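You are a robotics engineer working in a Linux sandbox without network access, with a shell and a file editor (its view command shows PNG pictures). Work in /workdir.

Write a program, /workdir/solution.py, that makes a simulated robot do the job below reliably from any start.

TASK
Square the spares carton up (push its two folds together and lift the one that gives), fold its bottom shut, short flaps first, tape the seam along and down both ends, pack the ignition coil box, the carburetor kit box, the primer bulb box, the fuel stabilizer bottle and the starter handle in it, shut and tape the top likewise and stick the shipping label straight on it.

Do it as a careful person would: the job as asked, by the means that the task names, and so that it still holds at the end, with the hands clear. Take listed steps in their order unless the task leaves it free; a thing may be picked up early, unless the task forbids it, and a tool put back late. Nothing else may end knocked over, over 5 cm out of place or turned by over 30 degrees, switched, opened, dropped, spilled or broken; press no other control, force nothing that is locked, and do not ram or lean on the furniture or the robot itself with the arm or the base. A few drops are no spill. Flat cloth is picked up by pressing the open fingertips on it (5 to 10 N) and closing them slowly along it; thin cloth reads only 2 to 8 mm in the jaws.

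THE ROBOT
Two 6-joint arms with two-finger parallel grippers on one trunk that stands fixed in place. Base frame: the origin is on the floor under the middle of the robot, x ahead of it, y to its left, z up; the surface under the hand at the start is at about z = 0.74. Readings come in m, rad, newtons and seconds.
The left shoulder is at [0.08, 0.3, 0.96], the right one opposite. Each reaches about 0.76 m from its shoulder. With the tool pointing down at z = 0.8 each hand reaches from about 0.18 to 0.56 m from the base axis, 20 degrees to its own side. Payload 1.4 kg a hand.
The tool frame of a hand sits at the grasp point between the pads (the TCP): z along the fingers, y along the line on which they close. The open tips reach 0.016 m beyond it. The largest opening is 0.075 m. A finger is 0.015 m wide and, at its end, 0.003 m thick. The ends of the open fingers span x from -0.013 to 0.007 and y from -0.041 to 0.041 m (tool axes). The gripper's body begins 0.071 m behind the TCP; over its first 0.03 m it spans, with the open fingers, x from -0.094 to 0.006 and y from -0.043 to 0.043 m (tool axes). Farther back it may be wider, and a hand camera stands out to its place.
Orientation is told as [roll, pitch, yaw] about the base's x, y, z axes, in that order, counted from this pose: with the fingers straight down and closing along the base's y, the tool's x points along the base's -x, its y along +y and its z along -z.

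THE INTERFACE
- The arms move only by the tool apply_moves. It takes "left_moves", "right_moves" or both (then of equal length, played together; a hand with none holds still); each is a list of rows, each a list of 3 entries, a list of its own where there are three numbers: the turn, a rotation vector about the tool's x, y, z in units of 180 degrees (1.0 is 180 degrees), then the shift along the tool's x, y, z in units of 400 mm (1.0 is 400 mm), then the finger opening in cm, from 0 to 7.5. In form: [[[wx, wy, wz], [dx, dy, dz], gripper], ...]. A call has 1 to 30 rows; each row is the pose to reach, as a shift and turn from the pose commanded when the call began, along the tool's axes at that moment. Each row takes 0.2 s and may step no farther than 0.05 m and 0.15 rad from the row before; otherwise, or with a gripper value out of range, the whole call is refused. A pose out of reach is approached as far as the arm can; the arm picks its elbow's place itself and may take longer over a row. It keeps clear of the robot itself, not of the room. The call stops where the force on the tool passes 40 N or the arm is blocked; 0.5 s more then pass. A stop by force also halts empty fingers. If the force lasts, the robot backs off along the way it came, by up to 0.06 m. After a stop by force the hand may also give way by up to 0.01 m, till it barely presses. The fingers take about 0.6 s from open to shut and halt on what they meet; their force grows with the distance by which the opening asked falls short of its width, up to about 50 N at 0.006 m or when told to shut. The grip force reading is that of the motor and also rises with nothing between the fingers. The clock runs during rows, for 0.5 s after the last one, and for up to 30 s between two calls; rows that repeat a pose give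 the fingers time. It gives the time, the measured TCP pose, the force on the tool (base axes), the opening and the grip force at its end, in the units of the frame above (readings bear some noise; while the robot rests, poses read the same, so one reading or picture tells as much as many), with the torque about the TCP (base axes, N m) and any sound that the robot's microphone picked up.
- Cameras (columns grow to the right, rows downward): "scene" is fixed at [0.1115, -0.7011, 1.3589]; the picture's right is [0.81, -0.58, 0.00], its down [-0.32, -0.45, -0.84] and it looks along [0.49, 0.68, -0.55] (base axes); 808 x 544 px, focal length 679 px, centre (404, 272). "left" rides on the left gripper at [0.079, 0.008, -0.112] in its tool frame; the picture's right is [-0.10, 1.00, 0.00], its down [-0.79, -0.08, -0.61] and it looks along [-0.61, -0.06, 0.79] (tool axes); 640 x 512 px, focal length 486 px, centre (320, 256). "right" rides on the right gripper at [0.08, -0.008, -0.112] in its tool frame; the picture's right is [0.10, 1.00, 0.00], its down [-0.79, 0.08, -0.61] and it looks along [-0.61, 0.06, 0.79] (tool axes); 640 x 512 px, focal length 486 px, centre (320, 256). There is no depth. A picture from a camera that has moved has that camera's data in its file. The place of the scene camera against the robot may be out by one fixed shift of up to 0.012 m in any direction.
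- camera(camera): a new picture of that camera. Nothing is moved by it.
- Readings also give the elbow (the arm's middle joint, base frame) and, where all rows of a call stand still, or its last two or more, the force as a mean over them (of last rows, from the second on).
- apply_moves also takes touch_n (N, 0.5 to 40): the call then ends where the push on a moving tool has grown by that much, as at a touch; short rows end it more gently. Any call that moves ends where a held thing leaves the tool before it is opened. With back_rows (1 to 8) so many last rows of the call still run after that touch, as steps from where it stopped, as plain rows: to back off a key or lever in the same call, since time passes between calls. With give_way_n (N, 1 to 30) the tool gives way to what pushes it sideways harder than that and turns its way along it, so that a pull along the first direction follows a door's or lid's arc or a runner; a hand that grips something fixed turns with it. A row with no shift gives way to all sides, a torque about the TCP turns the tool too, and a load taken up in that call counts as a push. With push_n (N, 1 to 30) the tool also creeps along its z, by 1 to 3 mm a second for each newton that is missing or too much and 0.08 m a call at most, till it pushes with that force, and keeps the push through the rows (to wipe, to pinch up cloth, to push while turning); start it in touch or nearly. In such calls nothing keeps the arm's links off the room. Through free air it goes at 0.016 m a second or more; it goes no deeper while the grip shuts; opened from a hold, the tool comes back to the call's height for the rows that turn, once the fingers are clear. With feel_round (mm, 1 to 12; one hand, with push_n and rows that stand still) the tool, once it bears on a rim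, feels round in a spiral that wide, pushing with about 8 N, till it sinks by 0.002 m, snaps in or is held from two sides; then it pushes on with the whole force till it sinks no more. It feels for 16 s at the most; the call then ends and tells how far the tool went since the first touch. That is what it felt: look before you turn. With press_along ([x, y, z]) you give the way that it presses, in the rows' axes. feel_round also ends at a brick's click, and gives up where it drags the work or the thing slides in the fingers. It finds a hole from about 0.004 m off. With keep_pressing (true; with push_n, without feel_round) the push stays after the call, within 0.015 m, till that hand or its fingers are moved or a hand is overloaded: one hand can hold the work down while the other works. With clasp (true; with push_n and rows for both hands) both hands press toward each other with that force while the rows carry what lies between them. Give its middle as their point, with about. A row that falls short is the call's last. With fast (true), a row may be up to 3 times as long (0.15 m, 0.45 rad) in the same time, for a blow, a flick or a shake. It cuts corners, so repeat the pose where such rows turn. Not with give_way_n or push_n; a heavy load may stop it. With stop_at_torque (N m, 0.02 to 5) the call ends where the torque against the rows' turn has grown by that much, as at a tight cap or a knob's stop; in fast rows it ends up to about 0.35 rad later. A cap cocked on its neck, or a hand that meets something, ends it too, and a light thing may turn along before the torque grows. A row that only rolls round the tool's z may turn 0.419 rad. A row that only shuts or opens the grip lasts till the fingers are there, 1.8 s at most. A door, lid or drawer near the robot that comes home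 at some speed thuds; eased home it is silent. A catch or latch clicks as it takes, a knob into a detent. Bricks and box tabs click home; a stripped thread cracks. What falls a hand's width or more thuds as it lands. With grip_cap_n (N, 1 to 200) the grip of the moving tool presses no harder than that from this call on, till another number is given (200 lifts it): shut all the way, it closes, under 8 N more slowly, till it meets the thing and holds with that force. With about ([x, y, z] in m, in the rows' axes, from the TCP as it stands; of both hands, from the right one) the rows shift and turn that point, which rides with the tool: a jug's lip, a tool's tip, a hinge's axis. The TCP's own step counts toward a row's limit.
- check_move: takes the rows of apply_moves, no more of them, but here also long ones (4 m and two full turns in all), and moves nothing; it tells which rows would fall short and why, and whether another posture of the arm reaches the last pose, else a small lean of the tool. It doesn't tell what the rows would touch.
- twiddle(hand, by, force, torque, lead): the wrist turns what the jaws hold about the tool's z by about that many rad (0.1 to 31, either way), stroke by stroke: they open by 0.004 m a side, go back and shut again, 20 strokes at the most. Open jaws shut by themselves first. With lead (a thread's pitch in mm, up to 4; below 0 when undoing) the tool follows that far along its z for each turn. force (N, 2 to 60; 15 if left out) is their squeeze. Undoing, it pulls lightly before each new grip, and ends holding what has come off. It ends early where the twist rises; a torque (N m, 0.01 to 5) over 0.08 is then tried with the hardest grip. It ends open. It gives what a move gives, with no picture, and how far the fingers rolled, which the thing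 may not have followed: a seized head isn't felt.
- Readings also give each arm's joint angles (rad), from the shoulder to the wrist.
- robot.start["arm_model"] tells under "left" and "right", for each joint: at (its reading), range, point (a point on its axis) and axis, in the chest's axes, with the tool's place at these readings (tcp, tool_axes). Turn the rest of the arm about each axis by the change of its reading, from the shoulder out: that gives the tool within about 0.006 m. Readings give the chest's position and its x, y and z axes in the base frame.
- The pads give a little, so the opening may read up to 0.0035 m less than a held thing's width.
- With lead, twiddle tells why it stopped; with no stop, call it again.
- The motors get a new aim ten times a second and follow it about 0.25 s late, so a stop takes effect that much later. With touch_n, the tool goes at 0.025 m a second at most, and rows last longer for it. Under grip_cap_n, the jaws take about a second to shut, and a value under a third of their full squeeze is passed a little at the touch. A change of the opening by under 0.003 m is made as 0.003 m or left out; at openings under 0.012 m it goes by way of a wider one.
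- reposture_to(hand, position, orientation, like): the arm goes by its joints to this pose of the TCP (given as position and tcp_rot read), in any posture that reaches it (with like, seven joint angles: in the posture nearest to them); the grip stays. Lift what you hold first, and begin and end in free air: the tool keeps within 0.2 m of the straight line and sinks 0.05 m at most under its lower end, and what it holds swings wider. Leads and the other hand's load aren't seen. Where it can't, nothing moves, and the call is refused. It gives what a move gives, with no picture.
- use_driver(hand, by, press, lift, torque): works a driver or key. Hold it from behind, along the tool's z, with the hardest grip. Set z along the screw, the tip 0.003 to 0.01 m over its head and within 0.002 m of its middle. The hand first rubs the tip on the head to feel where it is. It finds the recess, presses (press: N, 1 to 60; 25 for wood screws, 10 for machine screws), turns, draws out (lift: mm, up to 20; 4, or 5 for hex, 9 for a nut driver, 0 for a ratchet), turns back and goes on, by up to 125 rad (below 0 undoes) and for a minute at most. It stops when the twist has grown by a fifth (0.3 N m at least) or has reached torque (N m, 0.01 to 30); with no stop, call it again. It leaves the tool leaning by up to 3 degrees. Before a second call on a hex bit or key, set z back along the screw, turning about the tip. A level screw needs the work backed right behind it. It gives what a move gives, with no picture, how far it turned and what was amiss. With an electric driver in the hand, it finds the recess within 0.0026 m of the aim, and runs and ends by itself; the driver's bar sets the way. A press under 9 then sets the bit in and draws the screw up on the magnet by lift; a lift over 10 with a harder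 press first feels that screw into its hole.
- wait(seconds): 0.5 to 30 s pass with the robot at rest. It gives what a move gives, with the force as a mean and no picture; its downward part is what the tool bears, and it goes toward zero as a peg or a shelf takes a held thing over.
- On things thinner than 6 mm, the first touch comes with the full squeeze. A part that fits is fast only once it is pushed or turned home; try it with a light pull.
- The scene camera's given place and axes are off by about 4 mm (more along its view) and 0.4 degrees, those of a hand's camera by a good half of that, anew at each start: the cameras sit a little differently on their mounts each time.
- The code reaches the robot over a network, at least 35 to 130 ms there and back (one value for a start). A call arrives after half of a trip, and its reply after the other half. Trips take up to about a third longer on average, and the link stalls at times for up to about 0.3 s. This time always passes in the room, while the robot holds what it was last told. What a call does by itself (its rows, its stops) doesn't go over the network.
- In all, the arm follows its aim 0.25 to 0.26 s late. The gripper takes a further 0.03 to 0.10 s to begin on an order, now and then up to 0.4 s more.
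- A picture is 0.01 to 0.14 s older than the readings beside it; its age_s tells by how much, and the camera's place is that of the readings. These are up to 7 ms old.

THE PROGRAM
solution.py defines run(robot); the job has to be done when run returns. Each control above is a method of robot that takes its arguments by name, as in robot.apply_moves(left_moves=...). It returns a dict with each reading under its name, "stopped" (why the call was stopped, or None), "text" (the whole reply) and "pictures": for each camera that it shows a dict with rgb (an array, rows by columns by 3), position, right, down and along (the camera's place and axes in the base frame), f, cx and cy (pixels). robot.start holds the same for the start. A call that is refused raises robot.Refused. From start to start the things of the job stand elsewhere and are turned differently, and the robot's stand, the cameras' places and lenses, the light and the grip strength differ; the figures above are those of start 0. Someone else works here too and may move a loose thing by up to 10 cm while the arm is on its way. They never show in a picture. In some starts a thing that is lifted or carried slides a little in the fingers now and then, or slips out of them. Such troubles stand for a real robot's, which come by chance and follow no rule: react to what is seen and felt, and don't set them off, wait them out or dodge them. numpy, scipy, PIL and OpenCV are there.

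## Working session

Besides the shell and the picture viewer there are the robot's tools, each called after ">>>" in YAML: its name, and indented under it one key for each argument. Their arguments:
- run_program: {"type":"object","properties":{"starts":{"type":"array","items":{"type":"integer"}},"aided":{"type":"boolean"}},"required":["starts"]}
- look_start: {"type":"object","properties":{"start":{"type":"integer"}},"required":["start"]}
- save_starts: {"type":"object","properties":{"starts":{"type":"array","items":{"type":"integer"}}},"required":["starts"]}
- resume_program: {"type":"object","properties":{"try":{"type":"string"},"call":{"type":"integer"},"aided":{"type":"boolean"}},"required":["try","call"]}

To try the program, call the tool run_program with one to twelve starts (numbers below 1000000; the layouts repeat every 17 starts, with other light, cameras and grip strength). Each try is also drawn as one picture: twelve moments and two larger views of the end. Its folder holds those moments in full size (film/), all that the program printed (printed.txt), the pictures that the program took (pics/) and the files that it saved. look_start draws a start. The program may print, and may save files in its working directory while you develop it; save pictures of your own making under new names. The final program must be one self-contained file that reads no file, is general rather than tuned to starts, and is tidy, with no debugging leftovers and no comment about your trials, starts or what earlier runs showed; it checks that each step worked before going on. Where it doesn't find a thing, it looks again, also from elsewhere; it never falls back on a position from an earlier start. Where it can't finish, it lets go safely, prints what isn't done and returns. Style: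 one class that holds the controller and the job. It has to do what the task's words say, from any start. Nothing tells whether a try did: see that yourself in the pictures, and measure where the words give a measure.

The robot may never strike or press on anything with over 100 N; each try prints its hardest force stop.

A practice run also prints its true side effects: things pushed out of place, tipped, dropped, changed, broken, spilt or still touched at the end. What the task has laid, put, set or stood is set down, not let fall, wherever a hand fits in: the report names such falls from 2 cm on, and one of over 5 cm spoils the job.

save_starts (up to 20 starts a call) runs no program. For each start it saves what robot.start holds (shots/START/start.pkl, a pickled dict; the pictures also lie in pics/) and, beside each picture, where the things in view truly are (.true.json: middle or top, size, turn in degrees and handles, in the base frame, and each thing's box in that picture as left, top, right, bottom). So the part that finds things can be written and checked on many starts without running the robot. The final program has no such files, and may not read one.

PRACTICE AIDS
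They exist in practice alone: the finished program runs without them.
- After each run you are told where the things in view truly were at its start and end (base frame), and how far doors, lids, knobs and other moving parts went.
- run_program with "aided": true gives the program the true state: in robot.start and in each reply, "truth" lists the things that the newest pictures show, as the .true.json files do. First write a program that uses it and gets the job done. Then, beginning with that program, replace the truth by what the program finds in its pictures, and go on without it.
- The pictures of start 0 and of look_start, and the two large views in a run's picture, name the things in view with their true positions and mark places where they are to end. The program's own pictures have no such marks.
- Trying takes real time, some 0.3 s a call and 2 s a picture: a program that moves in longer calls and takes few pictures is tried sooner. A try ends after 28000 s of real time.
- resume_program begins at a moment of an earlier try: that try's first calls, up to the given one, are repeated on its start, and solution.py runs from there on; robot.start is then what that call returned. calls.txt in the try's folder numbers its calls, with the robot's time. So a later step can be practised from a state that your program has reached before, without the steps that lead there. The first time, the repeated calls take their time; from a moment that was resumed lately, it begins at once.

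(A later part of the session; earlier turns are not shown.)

```bash
cd /workdir; cat src/d_move.py
```

```text
class Packer:
    """The controller of both arms, and the job."""

    def __init__(self, robot):
        self.robot, self.reading = robot, robot.start
        chest, chest_axes = np.array(self.reading["chest position"]), np.array(self.reading["chest axes"])
        self.arm = {h: make_arm(self.reading["arm_model"][h], chest, chest_axes) for h in HANDS}
        self.hand = {h: SimpleNamespace(grip=7.5, contact=TIP, load=None, weight=0.0, middle=ZERO, held=np.zeros((0, 4)))
                     for h in HANDS}
        self.turns, self.random = tool_turns(), np.random.default_rng(0)
        self.things, self.carton, self.scene_error, self.tints = {}, None, np.zeros(6), {}
        for h in HANDS:
            (p, R), (eye, axes) = self.read_pose(h), camera_pose(self.reading["pictures"][h])
            self.arm[h].mount = (eye - p) @ R, R.T @ axes
            self.resync(h)

    # ------------------------------------------------------------ where the arms are

    def angles(self, h):
        return np.array(self.reading[h + "_joint angles"])[JOINTS]

    def commanded(self, h):
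        """The pose that the motors are aiming at, from the torques that they give."""
        arm, q = self.arm[h], self.angles(h)
        p, _, P, A = forward(arm, q)
        torques = joint_torques(P, A, p, self.reading[h + "_ft_force"]) + A @ self.reading[h + "_wrist_torque"]
        p, R, _, _ = forward(arm, q - torques / STIFFNESS)
        return p[0], R[0]

    def read_pose(self, h):
        turned = Rotation.from_euler("xyz", self.reading[h + "_tcp_rot"]).as_matrix()
        return np.array(self.reading[h + "_position"]), turned @ DOWN

    def load_torques(self, h, q, push):
        """The torques about the joints of what the hand carries and of the answer to its push."""
        hand = self.hand[h]
        p, R, P, A = forward(self.arm[h], q)
        return joint_torques(P, A, p + R @ hand.middle, -hand.weight * UP) - joint_torques(P, A, p + R @ hand.contact, push)

    def posture(self, h):
        """The joint angles as they truly are."""
        arm, q = self.arm[h], self.angles(h)
        return q + arm.error[:6] + FLEX * (own_weight(arm, q) + self.load_torques(h, q, self.hand[h].push))[0]

    def pose_at(self, h, q):
        p, R, _, _ = forward(self.arm[h], q)
        return p[0] + self.arm[h].error[6:9], R[0]

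    def pose(self, h):
        return self.pose_at(h, self.posture(h))

    def aim(self, h):
        return self.pose_at(h, self.hand[h].q)

    def point(self, h):
        """Where the point that the hand works with is."""
        p, R = self.pose(h)
        return p + R @ self.hand[h].contact

    def felt(self, h):
        """The force with which the hand pushes, from how far it has stayed behind its aim."""
        hand = self.hand[h]
        p, R, P, A = forward(self.arm[h], hand.q)
        levers = np.cross(A[0], p + R @ hand.contact - P[0]) / (STIFFNESS * FRICTION)[:, None]
        return hand.push + np.linalg.lstsq(levers, (hand.q - self.posture(h)) / FRICTION, rcond=None)[0]

    def solve(self, h, p, R):
        return inverse(self.arm[h], p - self.arm[h].error[6:9], R)

    def resync(self, h):
        hand = self.hand[h]
        hand.push, hand.lag, hand.trim = ZERO, np.zeros(6), np.zeros(6)
        hand.q, hand.command = self.posture(h), self.read_pose(h)

    # ------------------------------------------------------------ moving

    def play(self, rows, **options):
        """Runs {hand: (postures, grips, pushes)}, with aims that make up for load, friction and the arms' errors."""
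        aims, lags = {}, {}
        for h, (q, grip, push) in rows.items():
            arm, hand = self.arm[h], self.hand[h]
            load, lags[h] = self.load_torques(h, q, push), [hand.lag]
            for step in np.diff(q, axis=0, prepend=[hand.q]):
                lags[h].append(np.clip(lags[h][-1] + step / 0.002, -1, 1))
            motors = (q - arm.error[:6] - FLEX * (own_weight(arm, q) + load) - load / STIFFNESS
                      + FRICTION * lags[h][1:] + hand.trim)
            p, R, _, _ = forward(arm, np.clip(motors, arm.range[:, 0] + 0.01, arm.range[:, 1] - 0.01))
            aims[h] = np.r_[[hand.command[0]], p], np.r_[[hand.command[1]], R]
        shifts = {h: np.diff(p, axis=0) for h, (p, _) in aims.items()}
        turns = {h: rotvec_of(R[:-1].transpose(0, 2, 1) @ R[1:]) for h, (_, R) in aims.items()}
        parts = np.max([np.maximum(norm(shifts[h]) / 0.048, norm(turns[h]) / 0.145) for h in rows], 0).astype(int) + 1
        index, share = np.repeat(np.arange(len(parts)), parts), np.concatenate([np.arange(1, n + 1) / n for n in parts])
        aims = {h: (p[index] + shifts[h][index] * share[:, None], R[index] @ turn(turns[h][index] * share[:, None]))
                for h, (p, R) in aims.items()}
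        first = 0
        while first < len(index):
            steps = {}
            for h, (p, R) in aims.items():
                p0, R0 = self.hand[h].command
                steps[h] = rotvec_of(R0.T @ R[first:first + 30]) / np.pi, (p[first:first + 30] - p0) @ R0 / 0.4
            wide = np.flatnonzero(np.max([norm(w) for w, _ in steps.values()], 0) > 0.9)
            count = wide[0] if len(wide) else min(30, len(index) - first)
            self.reading = self.robot.apply_moves(**options, **{
                h + "_moves": [[w[k].tolist(), d[k].tolist(), float(rows[h][1][index[first + k]])] for k in range(count)]
                for h, (w, d) in steps.items()})
            short = re.search(r"out of reach.*?row (\d+)", self.reading["text"])
            first += int(short[1]) if short else count
            for h, (q, grip, push) in rows.items():
                hand, k = self.hand[h], index[first - 1]
                hand.q, hand.grip, hand.push, hand.lag = q[k], grip[k], push[k], lags[h][k + 1]
                hand.command = aims[h][0][first - 1], aims[h][1][first - 1]
            reset = [h for h in HANDS if self.reading["stopped"] or f"{h} hand out of reach" in self.reading["text"]]
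            for h in reset:
                self.resync(h)
            if reset:
                return False
        return True

    def move(self, ways, speed=0.12, hold=0, **options):
        """Moves along straight lines through {hand: [(p, R, grip, push), ...]}; what is left out or None stays."""
        last = {h: (*self.aim(h), self.hand[h].grip, self.hand[h].push) for h in ways}
        rows = {h: [] for h in ways}
        for i in range(max(len(way) for way in ways.values())):
            ends = {}
            for h, way in ways.items():
                given = (*way[min(i, len(way) - 1)], None, None, None)
                ends[h] = [old if new is None else new for old, new in zip(last[h], given)]
            turns = {h: rotvec_of(last[h][1].T @ ends[h][1]) for h in ways}
            count = 1 + int(max(max(norm(ends[h][0] - last[h][0]) / (0.2 * speed), norm(turns[h]) / min(0.12, 2 * speed),
                                    norm(ends[h][3] - last[h][3]) / 2.5) for h in ways))
            for h, share in product(ways, np.arange(1, count + 1) / count):
                (p0, R0, _, f0), (p1, _, grip, f1) = last[h], ends[h]
                rows[h].append((p0 + (p1 - p0) * share, R0 @ turn(turns[h] * share), grip, f0 + (f1 - f0) * share))
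            last = ends
        for h in ways:
            p, R, grip, push = (np.array(part) for part in zip(*rows[h] + rows[h][-1:] * hold))
            q, margin = self.solve(h, p, R)
            if margin.min() < min(-0.04, margin[0] - 0.02):
                raise RuntimeError(f"the {h} hand can't reach where it has to go")
            rows[h] = q, grip, push
        return self.play(rows, **options)

    def settle(self, *hands, within=0.0012):
        """Trims the aims till the hands have come to rest where they should."""
        for _ in range(3):
            rows = {}
            for h in hands:
                hand, (p, R) = self.hand[h], self.aim(h)
                if norm(self.point(h) - p - R @ hand.contact) > within:
                    miss = hand.q - self.posture(h)
                    hand.trim = hand.trim + np.where(np.abs(miss) > 0.0015, miss, 0)
                    rows[h] = np.array([hand.q] * 2), [hand.grip] * 2, np.array([hand.push] * 2)
            if not rows or not self.play(rows):
                return

    def nudge(self, h, shift=ZERO, grip=None, push=None, **options):
        return self.move({h: [(self.aim(h)[0] + shift, None, grip, push)]}, **options)

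    def wait(self, seconds):
        self.reading = self.robot.wait(seconds=seconds)

    # ------------------------------------------------------------ keeping clear

    def obstacles(self, *without):
        things = {name: moved(SHAPES[name], thing.origin, thing.axes) for name, thing in self.things.items()}
        things["carton"] = panels(self.carton) if self.carton else []
        return FURNITURE + [box for name, boxes in things.items() if name not in without for box in boxes]

    def balls(self, h, q=None, grip=None):
        hand = self.hand[h]
        carried = np.r_[hand_balls(SIDE[h], hand.grip if grip is None else grip), hand.held]
        return arm_balls(self.arm[h], hand.q if q is None else q, carried)

    @staticmethod
    def gaps(balls, boxes, other=None):
        """How far each ball (n, m) is from the boxes and from the other arm's balls."""
        centres, radii = balls
        low, high = centres.min((0, 1)) - 0.09, centres.max((0, 1)) + 0.09
        near = [b for b in boxes if (np.abs(b[0] - (low + high) / 2) < (high - low) / 2 + np.abs(b[1]) @ b[2]).all()]
        gap = box_distance(centres, near).min(-1) if near else np.full(centres.shape[:2], 0.1)
        if other is not None:
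            there, sizes = other[0][0], other[1]
            square = (centres ** 2).sum(-1)[..., None] - 2 * centres @ there.T + (there ** 2).sum(-1)
            gap = np.minimum(gap, (np.sqrt(np.maximum(square, 0)) - sizes).min(-1) - 0.008)
        hand = centres[:, :-ARM_BALLS]
        columns = np.hypot(hand[..., 0] - COLUMN[0], np.abs(hand[..., 1]) - COLUMN[1]) - 0.075
        gap[:, :-ARM_BALLS] = np.minimum(gap[:, :-ARM_BALLS], columns + np.maximum(hand[..., 2] - 1.05, 0))
        return gap - radii

    def ease(self, h, p, R, grip, boxes, touched=(), other=None):
        """Rates tool poses: 1 and more is at ease, under 0 is out of reach or in the way of something.

        The fingertips may touch the boxes named so, and the rest of the hand needs less room the nearer it is to them."""
        q, margin = self.solve(h, p, R)
        rating = (margin - 0.02) / 0.12
        for chunk in np.array_split(np.flatnonzero(rating > 0), 1 + (rating > 0).sum() // 200):
            if len(chunk):
                balls = self.balls(h, q[chunk], grip)
                away = norm(balls[0][0][:, None] - balls[0][0][:4]).min(1)
                need = np.minimum(0.002 + 0.2 * away, 0.015)
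                room = np.minimum(self.gaps(balls, boxes, other) / np.maximum(need, 0.006),
                                  np.where(away > 0, (self.gaps(balls, touched) + 0.001) / need, 9))
                rating[chunk] = np.minimum(rating[chunk], room.min(1))
        return rating

    def best(self, h, stages, costs, grip=0):
        """The best candidate and its worth. A stage: the candidates' poses, the boxes to avoid and to touch, other balls."""
        rating = np.full(len(costs), 1.3)
        for p, R, *_ in stages:
            rating = np.minimum(rating, (self.solve(h, p, R)[1] - 0.02) / 0.12)
        order = np.argsort(costs - rating)
        order = order[rating[order] > 0]
        found, worth = None, -np.inf
        for first in range(0, len(order), 150):
            keep = order[first:first + 150]
            for p, R, *around in stages:
                keep = keep[(rating[keep] > 0) & (rating[keep] - costs[keep] > worth)]
                if len(keep):
                    rating[keep] = np.minimum(rating[keep], self.ease(h, p[keep], R[keep], grip, *around))
            for k in keep[rating[keep] > 0]:
                if rating[k] - costs[k] > worth:
                    found, worth = k, rating[k] - costs[k]
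        return found, worth

    def route(self, h, goal, grip, without=()):
        """Postures that lead to the goal posture clear of everything, or None."""
        start, boxes, other = self.hand[h].q, self.obstacles(*without), self.balls(OTHER[h])
        grip, limits = max(grip, self.hand[h].grip), self.arm[h].range
        ends = self.balls(h, np.array([start, goal]), grip)
        end_gaps = self.gaps(ends, boxes, other)

        def line(a, b):
            return np.linspace(a, b, int(np.abs(b - a).max() / 0.04) + 2)[1:]

        def margins(q):
            return inverse(self.arm[h], *forward(self.arm[h], q)[:2])[1]

        def free(a, b):
            balls = self.balls(h, line(a, b), grip)
            need = np.min([gap - 0.002 + 0.15 * norm(balls[0] - at) for at, gap in zip(ends[0], end_gaps)], 0)
            clear = (self.gaps(balls, boxes, other) > np.minimum(need, 0.022)).all(1)
            return np.logical_and.accumulate(clear & (margins(line(a, b)) > min(0.08, least) - 0.01))

        def backed_off(q):
            p, R = self.pose_at(h, q)
            shifts = [d * way for d in (0.04, 0.08, 0.15) for way in (UP, -R[:, 2], unit(UP - R[:, 2]))]
            near, margin = self.solve(h, p + np.array(shifts), np.array([R] * len(shifts)))
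            return [[q]] + [[q, n] for n in near[margin > 0.02] if free(q, n)[-1]]

        def length(nodes):
            return np.abs(np.diff(nodes, axis=0) * vec(2, 2, 1.5, 1, 1, 0.8)).max(1).sum()

        def grow(tree, toward):
            branch = min(tree, key=lambda way: np.abs(way[-1] - toward).sum())
            steps = free(branch[-1], toward)
            if steps.any():
                tree.append(branch + [line(branch[-1], toward)[steps][-1]])
            return steps[-1]

        def search():
            trees = backed_off(start), backed_off(goal)
            for way in sorted((a + [b[-1]] + b[::-1] for a, b in product(*trees)), key=length):
                if all(free(a, b)[-1] for a, b in zip(way, way[1:])):
                    return way
            for i in range(400):
                a, b = trees[i % 2], trees[1 - i % 2]
                around = (a[-1][-1], (start + goal) / 2)[self.random.integers(2)] + vec(0, -0.15, -0.15, 0.15, 0, 0)
                grow(a, np.clip(self.random.normal(around, 0.45), limits[:, 0] + 0.05, limits[:, 1] - 0.05))
                if grow(b, a[-1][-1]):
                    return trees[0][-1] + trees[1][-1][::-1]
            return None

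        least = margins(np.array([start, goal])).min()
        if free(start, goal)[-1]:
            return line(start, goal)
        way, found = search(), []
        while way and len(way) > 1:
            skip = next((k for k in range(len(way) - 1, 1, -1) if free(way[0], way[k])[-1]), 1)
            found, way = found + list(line(way[0], way[skip])), way[skip:]
        return np.array(found) if found else None

    def travel(self, h, p, R, grip=None, without=()):
        """Takes a hand to a pose through free air."""
        hand = self.hand[h]
        grip = hand.grip if grip is None else grip
        goal, margin = self.solve(h, p, R)
        for _ in range(3):
            way = self.route(h, goal[0], grip, without) if margin[0] > -0.02 else None
            if way is None:
                break
            way = np.r_[[hand.q], way]
            places, axes, _, _ = forward(self.arm[h], way)
            steps = np.max([norm(np.diff(places, axis=0)) / 0.045, np.abs(np.diff(way, axis=0)).max(1) / 0.14,
                            norm(rotvec_of(axes[:-1].transpose(0, 2, 1) @ axes[1:])) / 0.135], 0)
            run = np.r_[0, np.cumsum(steps + 1e-9)]
            at = np.r_[np.linspace(0, max(run[-1] - 0.4, 0), int(run[-1]) + 2)[1:], run[-1]]
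            q = np.stack([np.interp(at, run, joint) for joint in way.T], 1)
            hand.trim = np.zeros(6)
            if self.play({h: (q, [grip] * len(q), np.zeros((len(q), 3)))}):
                return
        raise RuntimeError(f"the {h} hand found no free way")

    def reach(self, ways):
        """Takes both hands to the beginnings of their ways, in whichever order works."""
        for first in sorted(ways, key=lambda h: -norm(self.aim(h)[0] - ways[OTHER[h]][0][0]))[::-1]:
            if self.route(first, self.solve(first, *ways[first][0][:2])[0][0], ways[first][0][2]) is not None:
                break
        else:
            self.park(OTHER[first])
        for h in (first, OTHER[first]):
            self.travel(h, *ways[h][0][:3])

    def park(self, h):
        out = 35 * SIDE[h]
        self.travel(h, COLUMN * vec(1, SIDE[h], 1) + 0.25 * level(out) + 1.05 * UP, about(UP, out) @ about(Y, -25) @ DOWN)
```

```bash
cd /workdir; cat src/e_look.py src/f_square.py
```

```text
    # ------------------------------------------------------------ seeing

    def photo(self, source, held=True):
        """Takes a picture; the arms are left out of it, and so is what they hold unless held is False."""
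        shot = self.robot.camera(camera=source)["pictures"][source]
        picture = SimpleNamespace(source=source, focal=shot["f"], centre=vec(shot["cx"], shot["cy"]), told=camera_pose(shot))
        if source in HANDS:
            arm, (eye, axes) = self.arm[source], picture.told
            R = axes @ arm.mount[1].T
            q = inverse(arm, eye - R @ arm.mount[0], R)[0]
            picture.q = q[0] + FLEX * (own_weight(arm, q) + self.load_torques(source, q, self.hand[source].push))[0]
        self.place_cameras([picture])
        cover = []
        for h, hand in self.hand.items():
            carried = np.r_[hand_balls(SIDE[h], 100 * self.reading[h + "_width"]), hand.held[:None if held else 0]]
            centres, radii = arm_balls(self.arm[h], self.posture(h), carried)
            cover += list(centres[0][:, None] + (radii + (0.006 if h == source else 0.015))[:, None, None] * unit(CUBE))
        hidden = shadow(picture, cover)
        hidden[410:] |= source in HANDS
        picture.image = develop(shot["rgb"], hidden)
        if self.tints:
            balance(picture, self.tints[source])
        self.keep(picture, shot, cover)  #D
        return picture

    def photos(self, **options):
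        return [self.photo(source, **options) for source in ("scene", *HANDS)]

    def place_cameras(self, pictures):
        """Gives pictures the places from which they were truly taken."""
        for picture in pictures:
            if picture.source == "scene":
                picture.eye, picture.axes = picture.told[0] + self.scene_error[:3], picture.told[1] @ turn(self.scene_error[3:])
        for h, arm in self.arm.items():
            own = [picture for picture in pictures if picture.source == h]
            if own:
                p, R, _, _ = forward(arm, np.array([picture.q for picture in own]) + arm.error[:6])
                eyes = p + arm.error[6:9] + R @ (arm.mount[0] + arm.error[9:12])
                for picture, eye, axes in zip(own, eyes, R @ arm.mount[1] @ turn(arm.error[12:])):
                    picture.eye, picture.axes = eye, axes

    def view(self, h, target, distance, unlike=(), steep=(30, 42, 54, 66, 78)):
        """Takes a hand, with its fingers shut, to look at a spot, and gives its picture in a list (empty if it can't).

        The arm's posture is as little like those of the pictures given as can be, or else near the present one."""
        arm, hand, boxes = self.arm[h], self.hand[h], self.obstacles()
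        backs = np.array([level(bearing) * cos(angle) + UP * sin(angle) for bearing in range(0, 360, 15) for angle in steep])
        R = np.array([frame(-back, np.cross(back, UP)) for back in backs])[:, None] @ about(UP, np.arange(0, 360, 20))
        R = R.reshape(-1, 3, 3) @ (arm.mount[1] @ about(X, 11)).T
        eyes = np.repeat(target + distance * backs, 18, 0)
        p = eyes - R @ arm.mount[0]
        q, others = self.solve(h, p, R)[0], [picture.q for picture in unlike if picture.source == h]
        costs = -0.5 * np.min([norm((q - other) * vec(1.5, 1, 1, 1, 1, 0.6)) for other in others], 0) if others else 0
        costs = costs + 0.08 * np.abs(q - hand.q).sum(1) + 2 * np.maximum(0.1 - SIDE[h] * (p - target)[:, 1], 0)
        costs = costs + 2 * blocked(eyes, eyes + 0.6 * (target - eyes), self.obstacles("unknown"), 1)
        for _ in range(3):
            k, worth = self.best(h, [(p, R, boxes, (), self.balls(OTHER[h]))], costs, 0)
            if k is None:
                break
            if self.route(h, q[k], 0) is not None:
                self.travel(h, p[k], R[k], 0)
                return [self.photo(h)]
            costs = costs + 9 * (norm(q - q[k]) < 0.6)
        print("   no view", h, target)  #D
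        return []

    def match(self, name, thing, pictures, reaches=FAR):
        """The thing as it best fits the pictures near where it is thought to be, and how well it fits, from 0 to 1."""
        def changed(values):
            new = shifted(thing, values)
            if name != "carton":
                return new
            return altered(standing(new, skew=new.skew + values[3]), flaps=new.flaps + values[4:].reshape(2, 4))

        spread = POSE_SPREAD
        if name == "carton":
            spread = np.r_[spread, 8, np.repeat(np.where(vec(-1, 1) * thing.axes[2, 2] > 0.5, 12, 1), 4)]
        values, share, seen = fit(lambda trial: parts_of(name, changed(trial)), 0 * spread, spread, pictures, reaches,
                                  self.obstacles(name, "unknown"))
        return altered(changed(values), seen=seen), share * min(1, seen / 30)

    def seek(self, name, thing, pictures, reach):
        """The likeliest poses of a thing within reach of where it was."""
        face = thing.axes @ SHAPES[name][0][1] if name == "leaflet" else np.eye(3)
        bearings = np.arange(-60, 61, 10) if name == "carton" and reach < 0.5 else np.arange(0, 360, 10)
        changes = search(parts_of(name, thing), thing.origin, face, pictures, self.obstacles(name, "unknown")[1:], reach, bearings, self.random)
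        return [shifted(thing, change) for change in changes]

    def find(self, name, guesses, pictures, reach=0.2):
        """The best match to one of the guesses, or, where none is good, to what lies within reach of the first."""
        found = [self.match(name, guess, pictures) for guess in guesses if reach < 0.5]
        if not any(share > 0.6 for _, share in found):
            found += [self.match(name, guess, pictures, (0.08, 0.05) * (name == "leaflet") + FAR)
                      for guess in self.seek(name, guesses[0], pictures, reach)]
        self.judge(name, found)  #D
        return max(found, key=lambda pair: pair[1])

    def calibrate(self, pictures, reaches):
        """Fits the errors of the arms and cameras to the pictures of the things that are known; tells how well they fit."""
        things = {name: thing for name, thing in self.things.items() if name in LOOKS} | {"carton": self.carton}

        def build(values):
            self.arm["left"].error, self.arm["right"].error, self.scene_error = np.split(values[:36], [15, 30])
            self.place_cameras(pictures)
            return [part for (name, thing), change in zip(things.items(), values[36:].reshape(-1, 3))
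                    for part in parts_of(name, shifted(thing, change))]

        now = np.r_[self.arm["left"].error, self.arm["right"].error, self.scene_error, np.zeros(3 * len(things))]
        spread = np.r_[ARM_SPREAD, ARM_SPREAD, SCENE_SPREAD, np.tile(POSE_SPREAD, len(things))]
        values, share, _ = fit(build, now, spread, pictures, reaches, FURNITURE)
        self.things.update({name: shifted(thing, change) for (name, thing), change in zip(things.items(), values[36:].reshape(-1, 3))})
        self.carton = self.things.pop("carton")
        for h in HANDS:
            self.hand[h].q = self.posture(h)
        print("   calibrated", len(pictures), round(share, 2))  #D
        return share

    def slot_depth(self, carton, pictures):
        """How much darker the flat carton is where the slots between the flaps of its upper layer should be."""
        middle, along, _, half = walls(carton)
        spots = middle[3] - along[3] * half[3] + np.outer(np.r_[0.056:0.115:0.006, -0.056:-0.115:-0.006], carton.axes[:, 2])
        spots = spots[:, None] + np.outer(np.linspace(-0.012, 0.012, 17), along[0])
        values = np.concatenate([sample(picture.image, project(picture, spots)[0]) for picture in pictures])
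        light = values[values[..., 3].min(1) == 255, :, 2]
        return np.sum(np.median(light, 1) - light.min(1))

    def learn_tints(self, pictures):
        """Takes each camera's tint from the table round the flat carton."""
        spots = (self.carton.origin + self.random.uniform(-0.27, 0.27, (3000, 3))) * vec(1, 1, 0) + TABLE * UP
        spots = spots[np.abs(box_distance(spots, panels(self.carton)).min(1) - 0.04) < 0.025]
        self.tints = {source: table_tint([picture for picture in pictures if picture.source == source], spots)
                      for source in ("scene", *HANDS)}
        for picture in pictures:
            balance(picture, self.tints[picture.source])

    def find_flat_carton(self, pictures):
        """Finds the flat carton and, from it, roughly the errors of the arms and cameras; adds to the pictures."""
        self.carton = self.seek("carton", flat_carton(0.3, 0, 0), pictures, 0.7)[0]
        for h in HANDS:
            for _ in range(3):
                pictures += self.view(h, self.carton.origin, 0.48, pictures)
            self.park(h)
        self.calibrate(pictures, (0.05, 0.04) + FAR)
        self.carton = max((shifted(self.carton, (0, 0, a)) for a in (0, 180)), key=lambda c: self.slot_depth(c, pictures))
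        if self.calibrate(pictures, FAR) < 0.65:
            raise RuntimeError("the flat carton wasn't seen well")
        self.learn_tints(pictures)

    def survey(self):
        """Finds all things, and from them the errors of the arms and cameras. The hands stay high till all is known."""
        self.things, self.carton, self.tints = {"unknown": make_thing(ZERO, np.eye(3))}, None, {}
        for h in HANDS:
            self.park(h)
        pictures = [self.photo("scene")]
        for bearings, reaches in (((25, -10, -45), (0.3, 0.55)), ((60, 100, 135), (0.3, 0.5)), ((80, 45, 5, -30), (0.42, 0.65))):
            for h in HANDS:
                for bearing, reach in product(bearings, reaches):
                    pictures += self.view(h, COLUMN * vec(1, SIDE[h], 1) + reach * level(SIDE[h] * bearing) + TABLE * UP, 0.52)
                self.park(h)
            if self.carton is None:
                self.find_flat_carton(pictures)
            for least in (0.5, 0.38):
                for name in [name for name in LOOKS if name not in self.things][::-1]:
                    thing, share = self.find(name, [make_thing(vec(0.3, 0, TABLE), np.eye(3))], pictures, 0.7)
                    if share > least:
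                        self.things[name] = thing
                self.calibrate(pictures, FAR)
            missing = [name for name in LOOKS if name not in self.things]
            if not missing:
                break
        else:
            raise RuntimeError("not found: " + ", ".join(missing))
        del self.things["unknown"]
        for h, names in (("left", list(SPARES)[:3]), ("right", ("tape gun", "label feeder"))):
            for distance in (0.26, 0.33, 0.26, 0.33):
                pictures += self.view(h, self.carton.origin, distance, pictures)
            for name in names:
                pictures += self.view(h, self.things[name].origin, 0.26, pictures)
            self.park(h)
        self.calibrate(pictures, NEAR)
        if self.match("carton", self.carton, pictures, ())[1] < 0.7:
            raise RuntimeError("the carton has moved while it was being looked at")

    def see_carton(self, *others):
        """Looks where the carton is and whether it is as expected or like one of the others, and at what lies round it."""
        pictures = []
        for _ in range(3):
            for h in HANDS:
                if not self.hand[h].load:
                    pictures += self.view(h, self.carton.origin, 0.44, pictures)
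            pictures.append(self.photo("scene"))
            carton, share = self.find("carton", [self.carton, *others], pictures)
            if share > 0.55:
                self.carton = carton
                break
        else:
            raise RuntimeError("the carton isn't seen as it should be")
        for name, thing in self.things.items():
            there, share = self.match(name, thing, pictures, ())
            if there.seen > 25 and share < 0.25 and thing.origin[2] < TABLE + 0.001:
                there, share = self.find(name, [thing], pictures)
                self.things[name] = there if share > 0.5 else thing

    def check_carton(self):
        """Makes sure, just before it is touched, that the carton is still where it was."""
        pictures = self.photos()
        if self.match("carton", self.carton, pictures, NEAR)[1] < 0.4:
            carton, share = self.find("carton", [self.carton], pictures)
            if share > 0.5 and np.ptp([walls(carton)[0], walls(self.carton)[0]], axis=0).max() > 0.012:
                self.carton = carton
                raise RuntimeError("the carton has been moved")

    def see(self, name, h, reach=0.2):
        """Looks where a thing is, from as many sides as it takes."""
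        pictures = []
        for distance in (0.3, 0.42, 0.5):
            pictures += self.view(h, self.things[name].origin, distance, pictures) + [self.photo("scene")]
            thing, share = self.find(name, [self.things[name]], pictures, reach if distance < 0.5 else 0.7)
            if share > 0.45:
                self.things[name] = thing
                return thing
        raise RuntimeError(f"the {name} isn't to be seen")

    # ------------------------------------------------------------ squaring the carton up

    @staticmethod
    def fold_pose(carton, h, skew, gap=0.0, rise=0.0, push=ZERO):
        """The pose in which a hand's shut tips bear with their leading corner on its fold of the lying carton."""
        along = level(heading(carton.axes[:, 0]))
        tip = walls(carton)[0][0] * vec(1, 1, 0) + (TABLE + rise) * UP
        tip = tip - SIDE[h] * (LENGTH / 2 + 0.003 + gap) * along
        if h == "right":
            tip = tip + WIDTH * (along * cos(skew) + UP * sin(skew)) + 0.0015 * UP
        lean = np.interp(skew, [110, 150], [66, 78]) if h == "right" else 60
        R = frame(SIDE[h] * along * cos(lean) - UP * sin(lean), np.cross(along, UP))
        return tip - R @ TIP, R, 0, push

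    def square_worth(self, carton):
        boxes = self.obstacles("carton")[1:]
        poses = [(h, skew, gap) for h in HANDS for skew, gap in ((0, 0.015), (45, 0), (90, 0), (140, 0))]
        return min(self.ease(h, *self.fold_pose(carton, h, skew, gap)[:2], 0, boxes, FURNITURE[:0])[0] for h, skew, gap in poses)

    def square(self, rise, force):
        """Pushes the folds together, lifts the right one, and bends the walls past square so that they stay."""
        carton, off = self.carton, {h: np.zeros(3) for h in HANDS}
        along = level(heading(carton.axes[:, 0]))
        across, skew = np.cross(UP, along), carton.skew if carton.skew > 8 else 2

        def at(h, *args, **options):
            p, *rest = self.fold_pose(carton, h, *args, **options)
            return p + off[h], *rest

        def miss(h, skew):
            p, R = at(h, skew)[:2]
            return self.point(h) - p - R @ TIP

        def lift(skews, speed):
            """Takes the right fold along its arc, and tells whether it has come along."""
            ways = {"left": [], "right": []}
            for skew in skews:
                wall = along * cos(skew) + UP * sin(skew)
                push = np.interp(skew, [2, 12], [0, 2]) * np.cross(wall, across) - wall * np.interp(skew, [20, 90], [force, 8])
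                ways["left"].append(at("left", 0, push=-along * (push @ along) - 4 * UP))
                ways["right"].append(at("right", skew, push=push))
            moved_on = self.move(ways, speed=speed)
            spot = WIDTH * wall + miss("right", skew) - along * (miss("left", 0) @ along)
            off["right"] -= 0.3 * across * (spot @ across)
            print("   lift %d: r %.4f skew %.0f" % (skew, norm(spot), np.degrees(np.arctan2(spot[2], spot @ along))), self.felt("right").round(1), (1e3 * miss("left", 0)).round(1))
            return moved_on and abs(np.hypot(spot @ along, spot[2]) - WIDTH) < 0.011

        self.reach({h: [at(h, skew, 0.015, 0.03)] for h in HANDS})
        self.move({h: [at(h, skew, 0.014, 0.004)] for h in HANDS}, speed=0.06)
        self.move({h: [at(h, skew, 0.014, -0.005 * (h == "right"), -4 * UP * (h == "left" or skew < 8))] for h in HANDS}, speed=0.03, hold=2)
        if skew < 8:
            off["right"][2] = miss("right", 0)[2] + rise - WIDTH * sin(skew)
        self.move({"left": [at("left", 0, 0.004, push=along - 4 * UP)], "right": [at("right", skew, 0.008)]}, speed=0.03, hold=1)
        self.settle("right", within=0.001)
        self.move({"left": [at("left", 0, push=4 * along - 4 * UP)], "right": [at("right", skew, -0.014)]}, speed=0.02, hold=1)
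        self.rep()
        for h in HANDS:
            off[h] += along * (miss(h, skew) @ along)
        steps = [([skew], 0.02)] + [(np.arange(max(a, skew), b + 1, 5), speed) for a, b, speed in (
            (5, 10, 0.015), (15, 25, 0.03), (30, 45, 0.05), (50, 70, 0.06), (75, 95, 0.06)) if b > skew]
        if abs((off["right"] - off["left"]) @ along) < 0.016 and all(lift(*step) for step in steps):
            off["right"][2] = 0.002
            self.move({"right": [at("right", 97, push=-6 * UP)]}, hold=1)
            self.move({"left": [at("left", 0, 0.02, 0.02), at("left", 0, 0.1, 0.15)]})
            self.move({"right": [at("right", skew, push=-5 * UP) for skew in range(100, 146, 5)]}, speed=0.05)
            self.trace("over")
            self.wait(2)
            self.move({"right": [at("right", skew, push=-2 * UP) for skew in range(140, 94, -5)]
                       + [at("right", 90, 0, 0.012), at("right", 85, 0, 0.04)]}, speed=0.05)
            self.carton = opened(carton, 87.0)
        else:
            self.move({h: [(None, None, None, ZERO), (self.aim(h)[0] - 0.03 * SIDE[h] * along + 0.02 * UP,)] for h in HANDS}, speed=0.05)
```

```bash
cd /workdir; cat src/g_job.py src/h_tape.py
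```

```text
    # ------------------------------------------------------------ the carton

    def pair(self, options, stages_of):
        """The best of several ways to share a job between both hands: the way, and each hand's candidate."""
        found, worth = None, -np.inf
        for option in options:
            first, second = sorted(HANDS, key=lambda h: self.best(h, *stages_of(option, h))[1])
            stages, costs = stages_of(option, first)
            a, worth_a = self.best(first, stages, costs)
            if a is None or worth_a < worth:
                continue
            others = [self.balls(first, self.solve(first, p[a], R[a])[0], 0) for p, R, *_ in stages]
            stages, costs = stages_of(option, second)
            b, worth_b = self.best(second, [(*stage, other) for stage, other in zip(stages, others)], costs)
            if b is not None and min(worth_a, worth_b) > worth:
                found, worth = (option, {first: a, second: b}), min(worth_a, worth_b)
        return found, worth

    def plan_carry(self, start, goal, height=0.0):
        """How both hands clasp the carton by two walls and take it to the goal: their ways and the plan's worth."""
        spin = rotvec_of(goal.axes @ start.axes.T)
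        count = 2 + int(np.degrees(norm(spin)) / 8)
        cartons = [standing(start, origin=start.origin + (goal.origin - start.origin) * f, axes=turn(spin * f) @ start.axes)
                   for f in np.linspace(0, 1, count)]
        cartons = [start] + [altered(c, origin=c.origin + 0.014 * UP) for c in cartons] + [goal]
        boxes, grid = self.obstacles("carton"), list(product(range(0, 360, 6), (52, 58, 64, 70), (1, -1)))
        costs = np.array([abs(lean - 62) / 60 for _, lean, _ in grid])

        def poses(normal, carton, gap, rows=slice(None)):
            arounds = [(about(normal, a) @ UP, lean, flip) for a, lean, flip in grid[rows]]
            R = carton.axes @ np.array([frame(u * sin(lean) - normal * cos(lean), flip * np.cross(normal, u))
                                        for u, lean, flip in arounds])
            spot = normal * (np.abs(normal) @ vec(LENGTH, WIDTH, 0) / 2 + CARD + gap) + height * start.axes[2, 2] * UP
            return touching(carton.origin + carton.axes @ spot, carton.axes @ normal, R), R

        def stages_of(normal, h):
            some = [(start, 0.025), (goal, 0.025)] + [(c, 0) for c in [start, goal] + cartons[1:-1:3] + cartons[-2:-1]]
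            return [(*poses(normal * SIDE[h], c, gap), boxes, panels(c)) for c, gap in some], costs

        normals = [n for n in (X, -X, Y, -Y) if max(abs(c.axes[2] @ n) for c in (start, goal)) < 0.3
                   and (start.axes + goal.axes)[1] @ n > 0.3]
        found, worth = self.pair(normals, stages_of)
        if found is None:
            return None, worth
        normal, picks = found
        print('    clasp', normal, {h: grid[k] for h, k in picks.items()}, round(worth, 2))
        steps = [(start, 0.025, 0), (start, 0, 0)] + [(c, 0, 1) for c in cartons] + [(goal, 0, 0), (goal, 0.025, 0)]
        return {h: [(*(part[0] for part in poses(normal * SIDE[h], c, gap, slice(k, k + 1))), 0,
                     -firm * SIDE[h] * c.axes @ normal) for c, gap, firm in steps] for h, k in picks.items()}, worth

    def carry(self, ways, goal, squeeze=7.0):
        ways = {h: [(p, R, grip, push * squeeze) for p, R, grip, push in way] for h, way in ways.items()}
        self.reach(ways)
        self.move({h: way[1:3] for h, way in ways.items()}, speed=0.05, hold=1)
        self.move({h: way[3:-3] for h, way in ways.items()}, speed=0.1)
        self.move({h: way[-3:] for h, way in ways.items()}, speed=0.05)
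        self.carton = goal

    def stand(self, end, bearing):
        """Stands the carton at the work place with this end up and its length at this bearing."""
        for _ in range(8):
            carton = self.carton
            rise, now = (2 * end - 1) * carton.axes[2, 2], heading(carton.axes[:, 0])
            if rise > 0.9 and abs(wrap(bearing - now, 180)) < 8 and norm((carton.origin - self.place)[:2]) < 0.025:
                return
            tips = [tip for tip in (90, -90) if (2 * end - 1) * (carton.axes @ about(X, tip))[2, 2] > rise + 0.5]
            if tips:
                options = [(tip, b) for b in (min(bearing, 90), 90) for tip in tips] + [(0, 90)] * bool(abs(wrap(now - 90, 180)) > 8)
            else:
                options = [(0, bearing)] + [(0, now + wrap(bearing - now, 180) / 2)] * bool(abs(wrap(bearing - now, 180)) > 20)
            plans = []
            for tip, b in dict.fromkeys(options):
                goal = standing(carton, origin=self.place, axes=about(UP, wrap(b - now, 180)) @ carton.axes @ about(X, tip))
                plans.append((*self.plan_carry(carton, goal), goal))
                print("   carry plan", tip, b, plans[-1][1])
                if plans[-1][1] > 0.35:
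                    break
            ways, _, goal = max(plans, key=lambda plan: plan[1])
            if ways is None:
                raise RuntimeError("the carton can't be clasped")
            self.carry(ways, goal)
            self.see_carton()
        raise RuntimeError("the carton didn't come to stand as it should")

    # ------------------------------------------------------------ the flaps

    def plan_flap(self, h, carton, end, wall, stages, radius, side=1, aside=0.0, other=None, fence=()):
        """How a hand bears on a flap, from outside (side 1) or from inside (-1).

        A stage gives the flap's angle (None: at rest), the tips' gap from it and their distance from the hinge."""
        turns, follow = np.concatenate([self.turns] * 2), np.repeat([0.0, 0.3], len(self.turns))
        rest, boxes = carton.flaps[end, wall], self.obstacles("carton") + list(fence)
        head_on = np.abs(turns[:, :, 2] @ walls(carton)[2][wall])

        def poses(rows, angle, gap=0.0, out=radius):
            angle = rest if angle is None else angle
            inner = max(angle, 0) if side > 0 else angle
            hinge, edge, face = flap_frame(carton, end, wall, inner)
            R = turn(np.outer(follow[rows], np.radians(inner) * np.cross(face, edge))) @ turns[rows]
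            point = hinge + FLAP * flap_frame(carton, end, wall, angle)[1] - (FLAP - out) * edge
            return touching(point + side * (CARD / 2 + gap) * face + aside * walls(carton)[1][wall % 2], side * face, R), R, side * face

        def at(angle, gap=0.0, out=radius, force=0.0):
            p, R, face = poses(slice(k, k + 1), angle, gap, out)
            return p[0], R[0], 0, -face * force

        k, worth = self.best(h, [(*poses(slice(None), *stage)[:2], boxes,
                                  panels(bent(carton, end, [wall], rest if stage[0] is None else stage[0])), other) for stage in stages],
                             0.2 * (1 + side * turns[:, :, 2] @ flap_frame(carton, end, wall, side * 60)[2])
                             + 8 * np.maximum(head_on - 0.45, 0) * (rest < 25))
        return SimpleNamespace(hand=h, end=end, wall=wall, side=side, radius=radius, at=at, worth=worth, fresh=abs(rest) < 15, angle=rest,
                               force=CREASE[wall % 2] / radius)

    def balls_at(self, h, p, R, grip=0, *_):
        return self.balls(h, self.solve(h, p, R)[0], grip)

    def plan_flaps(self, end, flaps, stages, radius, side=1, asides=(0,)):
        """Each hand's work on the flap of its side. The arms keep to their sides of the carton's middle."""
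        middle, along, inward, _ = walls(self.carton)
        near, far = sorted(flaps, key=lambda i: -middle[i][1])
        fence = [(self.carton.origin, frame(UP, inward[near]), vec(0.001, 0.4 if flaps == SHORT else 0.15, 0.6))]
        plans = [max((self.plan_flap(h, self.carton, end, wall, stages, radius, side, aside, fence=fence)
                      for aside in asides), key=lambda work: work.worth) for h, wall in zip(HANDS, (near, far))]
        return self.choose([plans], "the flaps are out of reach")

    @staticmethod
    def choose(plans, trouble):
        """The plan whose worst part is the best."""
        plans = [plan for plan in plans if min(part.worth for part in plan) > -np.inf]
        if not plans:
            raise RuntimeError(trouble)
        print("   plans", [[round(float(part.worth), 2) for part in plan] for plan in plans])
        return max(plans, key=lambda plan: min(part.worth for part in plan))

    def sweep(self, works, goal):
        """Pushes flaps on step by step, each time with the force that the last step took; tells whether they got there."""
        for step in range(12):
            ways, gains = {}, []
            for work in works:
                angles = work.angle + work.side * np.arange(-20, 50, 1.5)
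                misses = np.array([p + R @ TIP for p, R, *_ in map(work.at, angles)]) - self.point(work.hand)
                now = angles[np.argmin(norm(misses))]
                felt = self.felt(work.hand) @ work.at(now, force=1)[3]
                print("   sweep", work.hand, round(now), "off %.3f" % norm(misses).min(), "f %.1f" % felt, self.felt(work.hand).round(1))
                left = work.side * (goal - now)
                if step == 2 and work.fresh and felt < 0.35 * work.force:
                    return False
                if left > 3:
                    force = np.clip(felt, 0.5 * work.force, 1.4 * work.force)
                    ways[work.hand] = [work.at(now + work.side * min(22, left + 3) * f / 3, force=force) for f in (1, 2, 3)]
                    gains.append(work.side * (now - work.angle))
                work.angle = now
            if not ways or step > 1 and max(gains) < 2.5:
                break
            self.move(ways, speed=0.07)
            self.probe()
        return all(work.side * (goal - work.angle) < 12 for work in works)

    @staticmethod
    def release(work):
        """The way on which a hand lets its flap spring back."""
        return [work.at(work.angle * f) for f in np.linspace(0.95, 0.5, 5)] + [work.at(0.45 * work.angle, 0.015)]

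    def let_spring(self, works, seconds):
        """Holds the flaps till their creases have set, and lets them go."""
        self.trace("bent")
        self.wait(seconds)
        self.move({work.hand: self.release(work) for work in works}, speed=0.06)
        for work in works:
            self.carton = bent(self.carton, work.end, [work.wall], 0.58 * work.angle)

    def splay(self):
        """Bends the short top flaps out, so that a hand fits into the carton."""
        stages = [(None, 0.012), (None, 0.012, FLAP + 0.02), (-18,), (-45,), (-80,)]
        works = self.plan_flaps(TOP, SHORT, stages, 0.056, -1, (0, 0.02, -0.02))
        self.reach({work.hand: [work.at(*stages[1])] for work in works})
        self.move({work.hand: [work.at(*stages[0]), work.at(None)] for work in works}, speed=0.06)
        self.settle(*HANDS, within=0.003)
        self.sweep(works, -80)
        self.let_spring(works, 4)

    def fold(self, end, flaps):
        """Bends two opposite flaps in at once, so that each hand takes up the other's push."""
        works = self.plan_flaps(end, flaps, [(90,), (45,), (0,), (None, 0.004), (None, 0.02)], 0.055)
        self.reach({work.hand: [work.at(None, 0.02)] for work in works})
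        self.move({work.hand: [work.at(None)] for work in works}, speed=0.05)
        self.settle(*HANDS, within=0.003)
        self.trace("start")
        if not self.sweep(works, 90):
            raise RuntimeError("flap")
        self.let_spring(works, 4 if flaps == LONG else 0.5)

    def crease(self, end, angle):
        """Bends both short flaps on into the carton, so far that they spring back only till they lie level."""
        works = self.plan_flaps(end, SHORT, [(angle,), (90,), (None,), (None, 0.02)], 0.05, asides=(0, 0.02, -0.02))
        self.reach({work.hand: [work.at(None, 0.02)] for work in works})
        self.move({work.hand: [work.at(None)] for work in works}, speed=0.06)
        self.sweep(works, 90)
        self.sweep(works, angle)
        self.let_spring(works, 10)

    # ------------------------------------------------------------ taping

    def gun_grip(self, gun):
        return gun.origin + gun.axes @ GUN_GRIP, gun.axes @ GUN_GRIP_TURN

    def take_gun(self):
        hand, (p, R) = self.hand["right"], self.gun_grip(self.things["tape gun"])
        self.travel("right", p + 0.07 * UP, R, 5.0)
        self.move({"right": [(p + 0.02 * UP,), (p,)]}, speed=0.06, hold=1)
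        self.settle("right")
        self.nudge("right", grip=0, hold=4)
        self.gun_home = self.things.pop("tape gun")
        hand.weight, hand.middle = GUN_WEIGHT, (GUN_MIDDLE - GUN_GRIP) @ GUN_GRIP_TURN
        hand.contact, hand.held = (ROLLER - GUN_GRIP) @ GUN_GRIP_TURN, gun_balls()
        self.nudge("right", 0.01 * UP, speed=0.03)
        if not self.nudge("right", 0.09 * UP, speed=0.08):
            raise RuntimeError("the gun slipped")

    def let_go(self, h, grip):
        hand = self.hand[h]
        hand.weight, hand.contact, hand.held = 0.0, TIP, np.zeros((0, 4))
        self.nudge(h, grip=grip, push=ZERO, hold=2)

    def put_gun(self):
        p, R = self.gun_grip(self.gun_home)
        self.travel("right", p + 0.06 * UP, R)
        self.settle("right", within=0.003)
        self.move({"right": [(p + 0.004 * UP,)]}, speed=0.05)
        self.hand["right"].weight = 0.0
        self.move({"right": [(p,)]}, speed=0.03, hold=1)
        self.let_go("right", 5.0)
        self.nudge("right", 0.08 * UP)
        self.things["tape gun"] = self.gun_home

    def seam(self, toward=150):
        """The middle of the carton's upper face, and the direction along it."""
        along = level(heading(self.carton.axes[:, 0]))
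        return self.carton.origin + (HEIGHT + CARD) / 2 * UP, along * np.sign(along @ level(toward))

    def hold_flaps(self, end, force=15.0):
        """The left hand's open fingers lay both long flaps down, near the end at which the tape will arrive."""
        top, along = self.seam()
        R = frame(-along * sin(38) - UP * cos(38), along)
        way = [(touching(top + 0.068 * along + (0.056 * cos(a) + gap) * UP, UP, R), R, min(7.5, 200 * (0.076 - 0.056 * sin(a))),
                -UP * push) for a, gap, push in [(35, 0.035, 0), (35, 0.005, 0)] + [(a, 0, (a - 40) / 5) for a in range(45, 91, 9)]]
        self.travel("left", *way[0][:3])
        self.move({"left": way[1:] + [(None, None, None, -force * UP)]}, speed=0.04, hold=2)
        flaps = self.carton.flaps.copy()
        flaps[end] = 90
        self.carton = altered(self.carton, flaps=flaps)

    def tape_way(self):
        """The roller's way up one end, along the seam and down the other: runs from the middle, places, normals."""
        top, along = self.seam()
        half, chamfer, way = LENGTH / 2 + CARD, 0.006, []
        for s in (-1, 1):
            corner, part = top + s * (half - chamfer) * along - chamfer * UP, []
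            for a in (0, 30, 60, 90):
                normal = UP * cos(a) + s * along * sin(a)
                part.append((s * (half - chamfer + 0.02 * np.radians(a)), corner + (chamfer + ROLLER_RADIUS) * normal, normal))
            part.append((part[-1][0] + s * (self.legs - chamfer), part[-1][1] - (self.legs - chamfer) * UP, normal))
            way += part[::s]
        runs, places, normals = (np.array(part) for part in zip(*way))
        fine = np.arange(runs[0], runs[-1], 0.001)
        places, normals = (np.stack([np.interp(fine, runs, part) for part in v.T], 1) for v in (places, normals))
        return fine, places, unit(normals)

    def tape(self, end):
        """Rolls the tape on from end to end and cuts it, while the left hand holds the flaps and the carton."""
        self.take_gun()
        self.hold_flaps(end)
        self.trace("held")
        (top, along), (runs, places, normals) = self.seam(), self.tape_way()
        across, shift = np.cross(UP, along), np.zeros(3)
        leans = [-0.14, -0.1, -0.02, 0.1, 0.135], [5, 0, -5, -45, -52]
        forces = np.interp(np.abs(runs), [0.085, 0.097, 0.135, 0.148], [5.5, 3, 3, 5.5])

        def at(k, gap=0.0, force=1.0, ahead=0.0, drag=0.0, lean=None):
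            onward = np.cross(across, normals[k])
            lean = np.interp(runs[k] + ahead, *leans) if lean is None else lean
            p, R = gun_pose(places[k] + shift + gap * normals[k] + ahead * onward, along, lean)
            return p, R, 0, drag * onward - force * forces[k] * normals[k]

        def backed(way, **options):
            down = self.hand["left"].push[2] * UP
            return self.move({"right": way, "left": [(None, None, None, down - 0.7 * w[3] * vec(1, 1, 0)) for w in way]}, **options)

        def roll(goal):
            before, urge = -9, 0.0
            for _ in range(20):
                off = self.point("right") - places - shift
                k = np.argmin(norm(off - np.outer(off @ across, across)))
                pull = self.felt("right") @ np.cross(across, normals[k])
                print(f"   #{self.n} run {runs[k]:.3f} n {off[k] @ normals[k] * 1e3:.1f} side {(off[k] + shift) @ across * 1e3:.1f} Fn {-self.felt('right') @ normals[k]:.1f} drag {pull:.1f} w {self.reading['right_width']}")
                if runs[k] > goal - 0.005:
                    return
                before, urge = k, (urge + 1) * (k < before + 4)
                shift[:] -= 0.3 * across * ((off[k] + shift) @ across)
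                if forces[k] > 5:
                    shift[:] += 0.7 * normals[k] * np.clip(off[k] @ normals[k], -0.005, 0.005)
                step = min(np.clip(-0.13 - runs[k] if runs[k] < -0.1 else 0.1 - runs[k], 0.011, 0.03), goal - runs[k])
                backed([at(k, ahead=step * f / 3, drag=1 + min(urge, 6)) for f in (1, 2, 3)], speed=0.05)
            raise RuntimeError("the tape gun doesn't roll on")

        self.travel("right", *at(0, 0.025)[:3])
        self.settle("right", within=0.002)
        backed([at(0, 0.008, 0), at(0)], speed=0.03, hold=3)
        shift += along * np.clip((self.point("right") - places[0]) @ along, -0.015, 0.015)
        self.trace("touch")
        roll(-0.02)
        self.trace("half")
        self.hold_aside([self.balls("right", self.solve("right", *at(k)[:2])[0]) for k in np.searchsorted(runs, [-0.02, 0.03, 0.08, 0.12, runs[-1]])])
        roll(runs[-1])
        for lean in range(-45, -24, 5):
            backed([at(-1, lean=lean)], speed=0.05)
            if "snap" in self.reading["text"]:
                break
        else:
            raise RuntimeError("the tape wasn't cut")
        backed([at(-1, 0, 0, lean=lean), at(-1, 0.03, 0, lean=lean)], speed=0.04)
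        self.move({"left": [(None, None, None, ZERO), (self.aim("left")[0] + 0.03 * UP,)]}, speed=0.06)
        self.park("left")
        self.put_gun()

    def hold_aside(self, gun_ways):
        """The left hand leaves the seam, which the tape holds by now, and presses on the carton beside it."""
        (top, along), (p, R) = self.seam(), self.aim("left")
        side, boxes = np.cross(along, UP), self.obstacles("carton")
        self.move({"left": [(p, R, None, ZERO), (p + 0.012 * UP,), (p + 0.012 * UP + 0.04 * side - 0.04 * R[:, 2],)]}, speed=0.06)
        spots = touching(top + 0.055 * side - 0.03 * along, UP, self.turns)
        k, _ = self.best("left", [(spots + rise * UP, self.turns, boxes, panels(self.carton), other)
                                  for rise, other in [(0.03, gun_ways[0])] + [(0, other) for other in gun_ways]],
                         0.5 * (1 + self.turns[:, 2, 2]))
        if k is None:
            raise RuntimeError("the left hand can't hold the carton beside the seam")
        self.travel("left", spots[k] + 0.03 * UP, self.turns[k], 0)
        self.move({"left": [(spots[k],), (None, None, None, -12 * UP)]}, speed=0.05)
```

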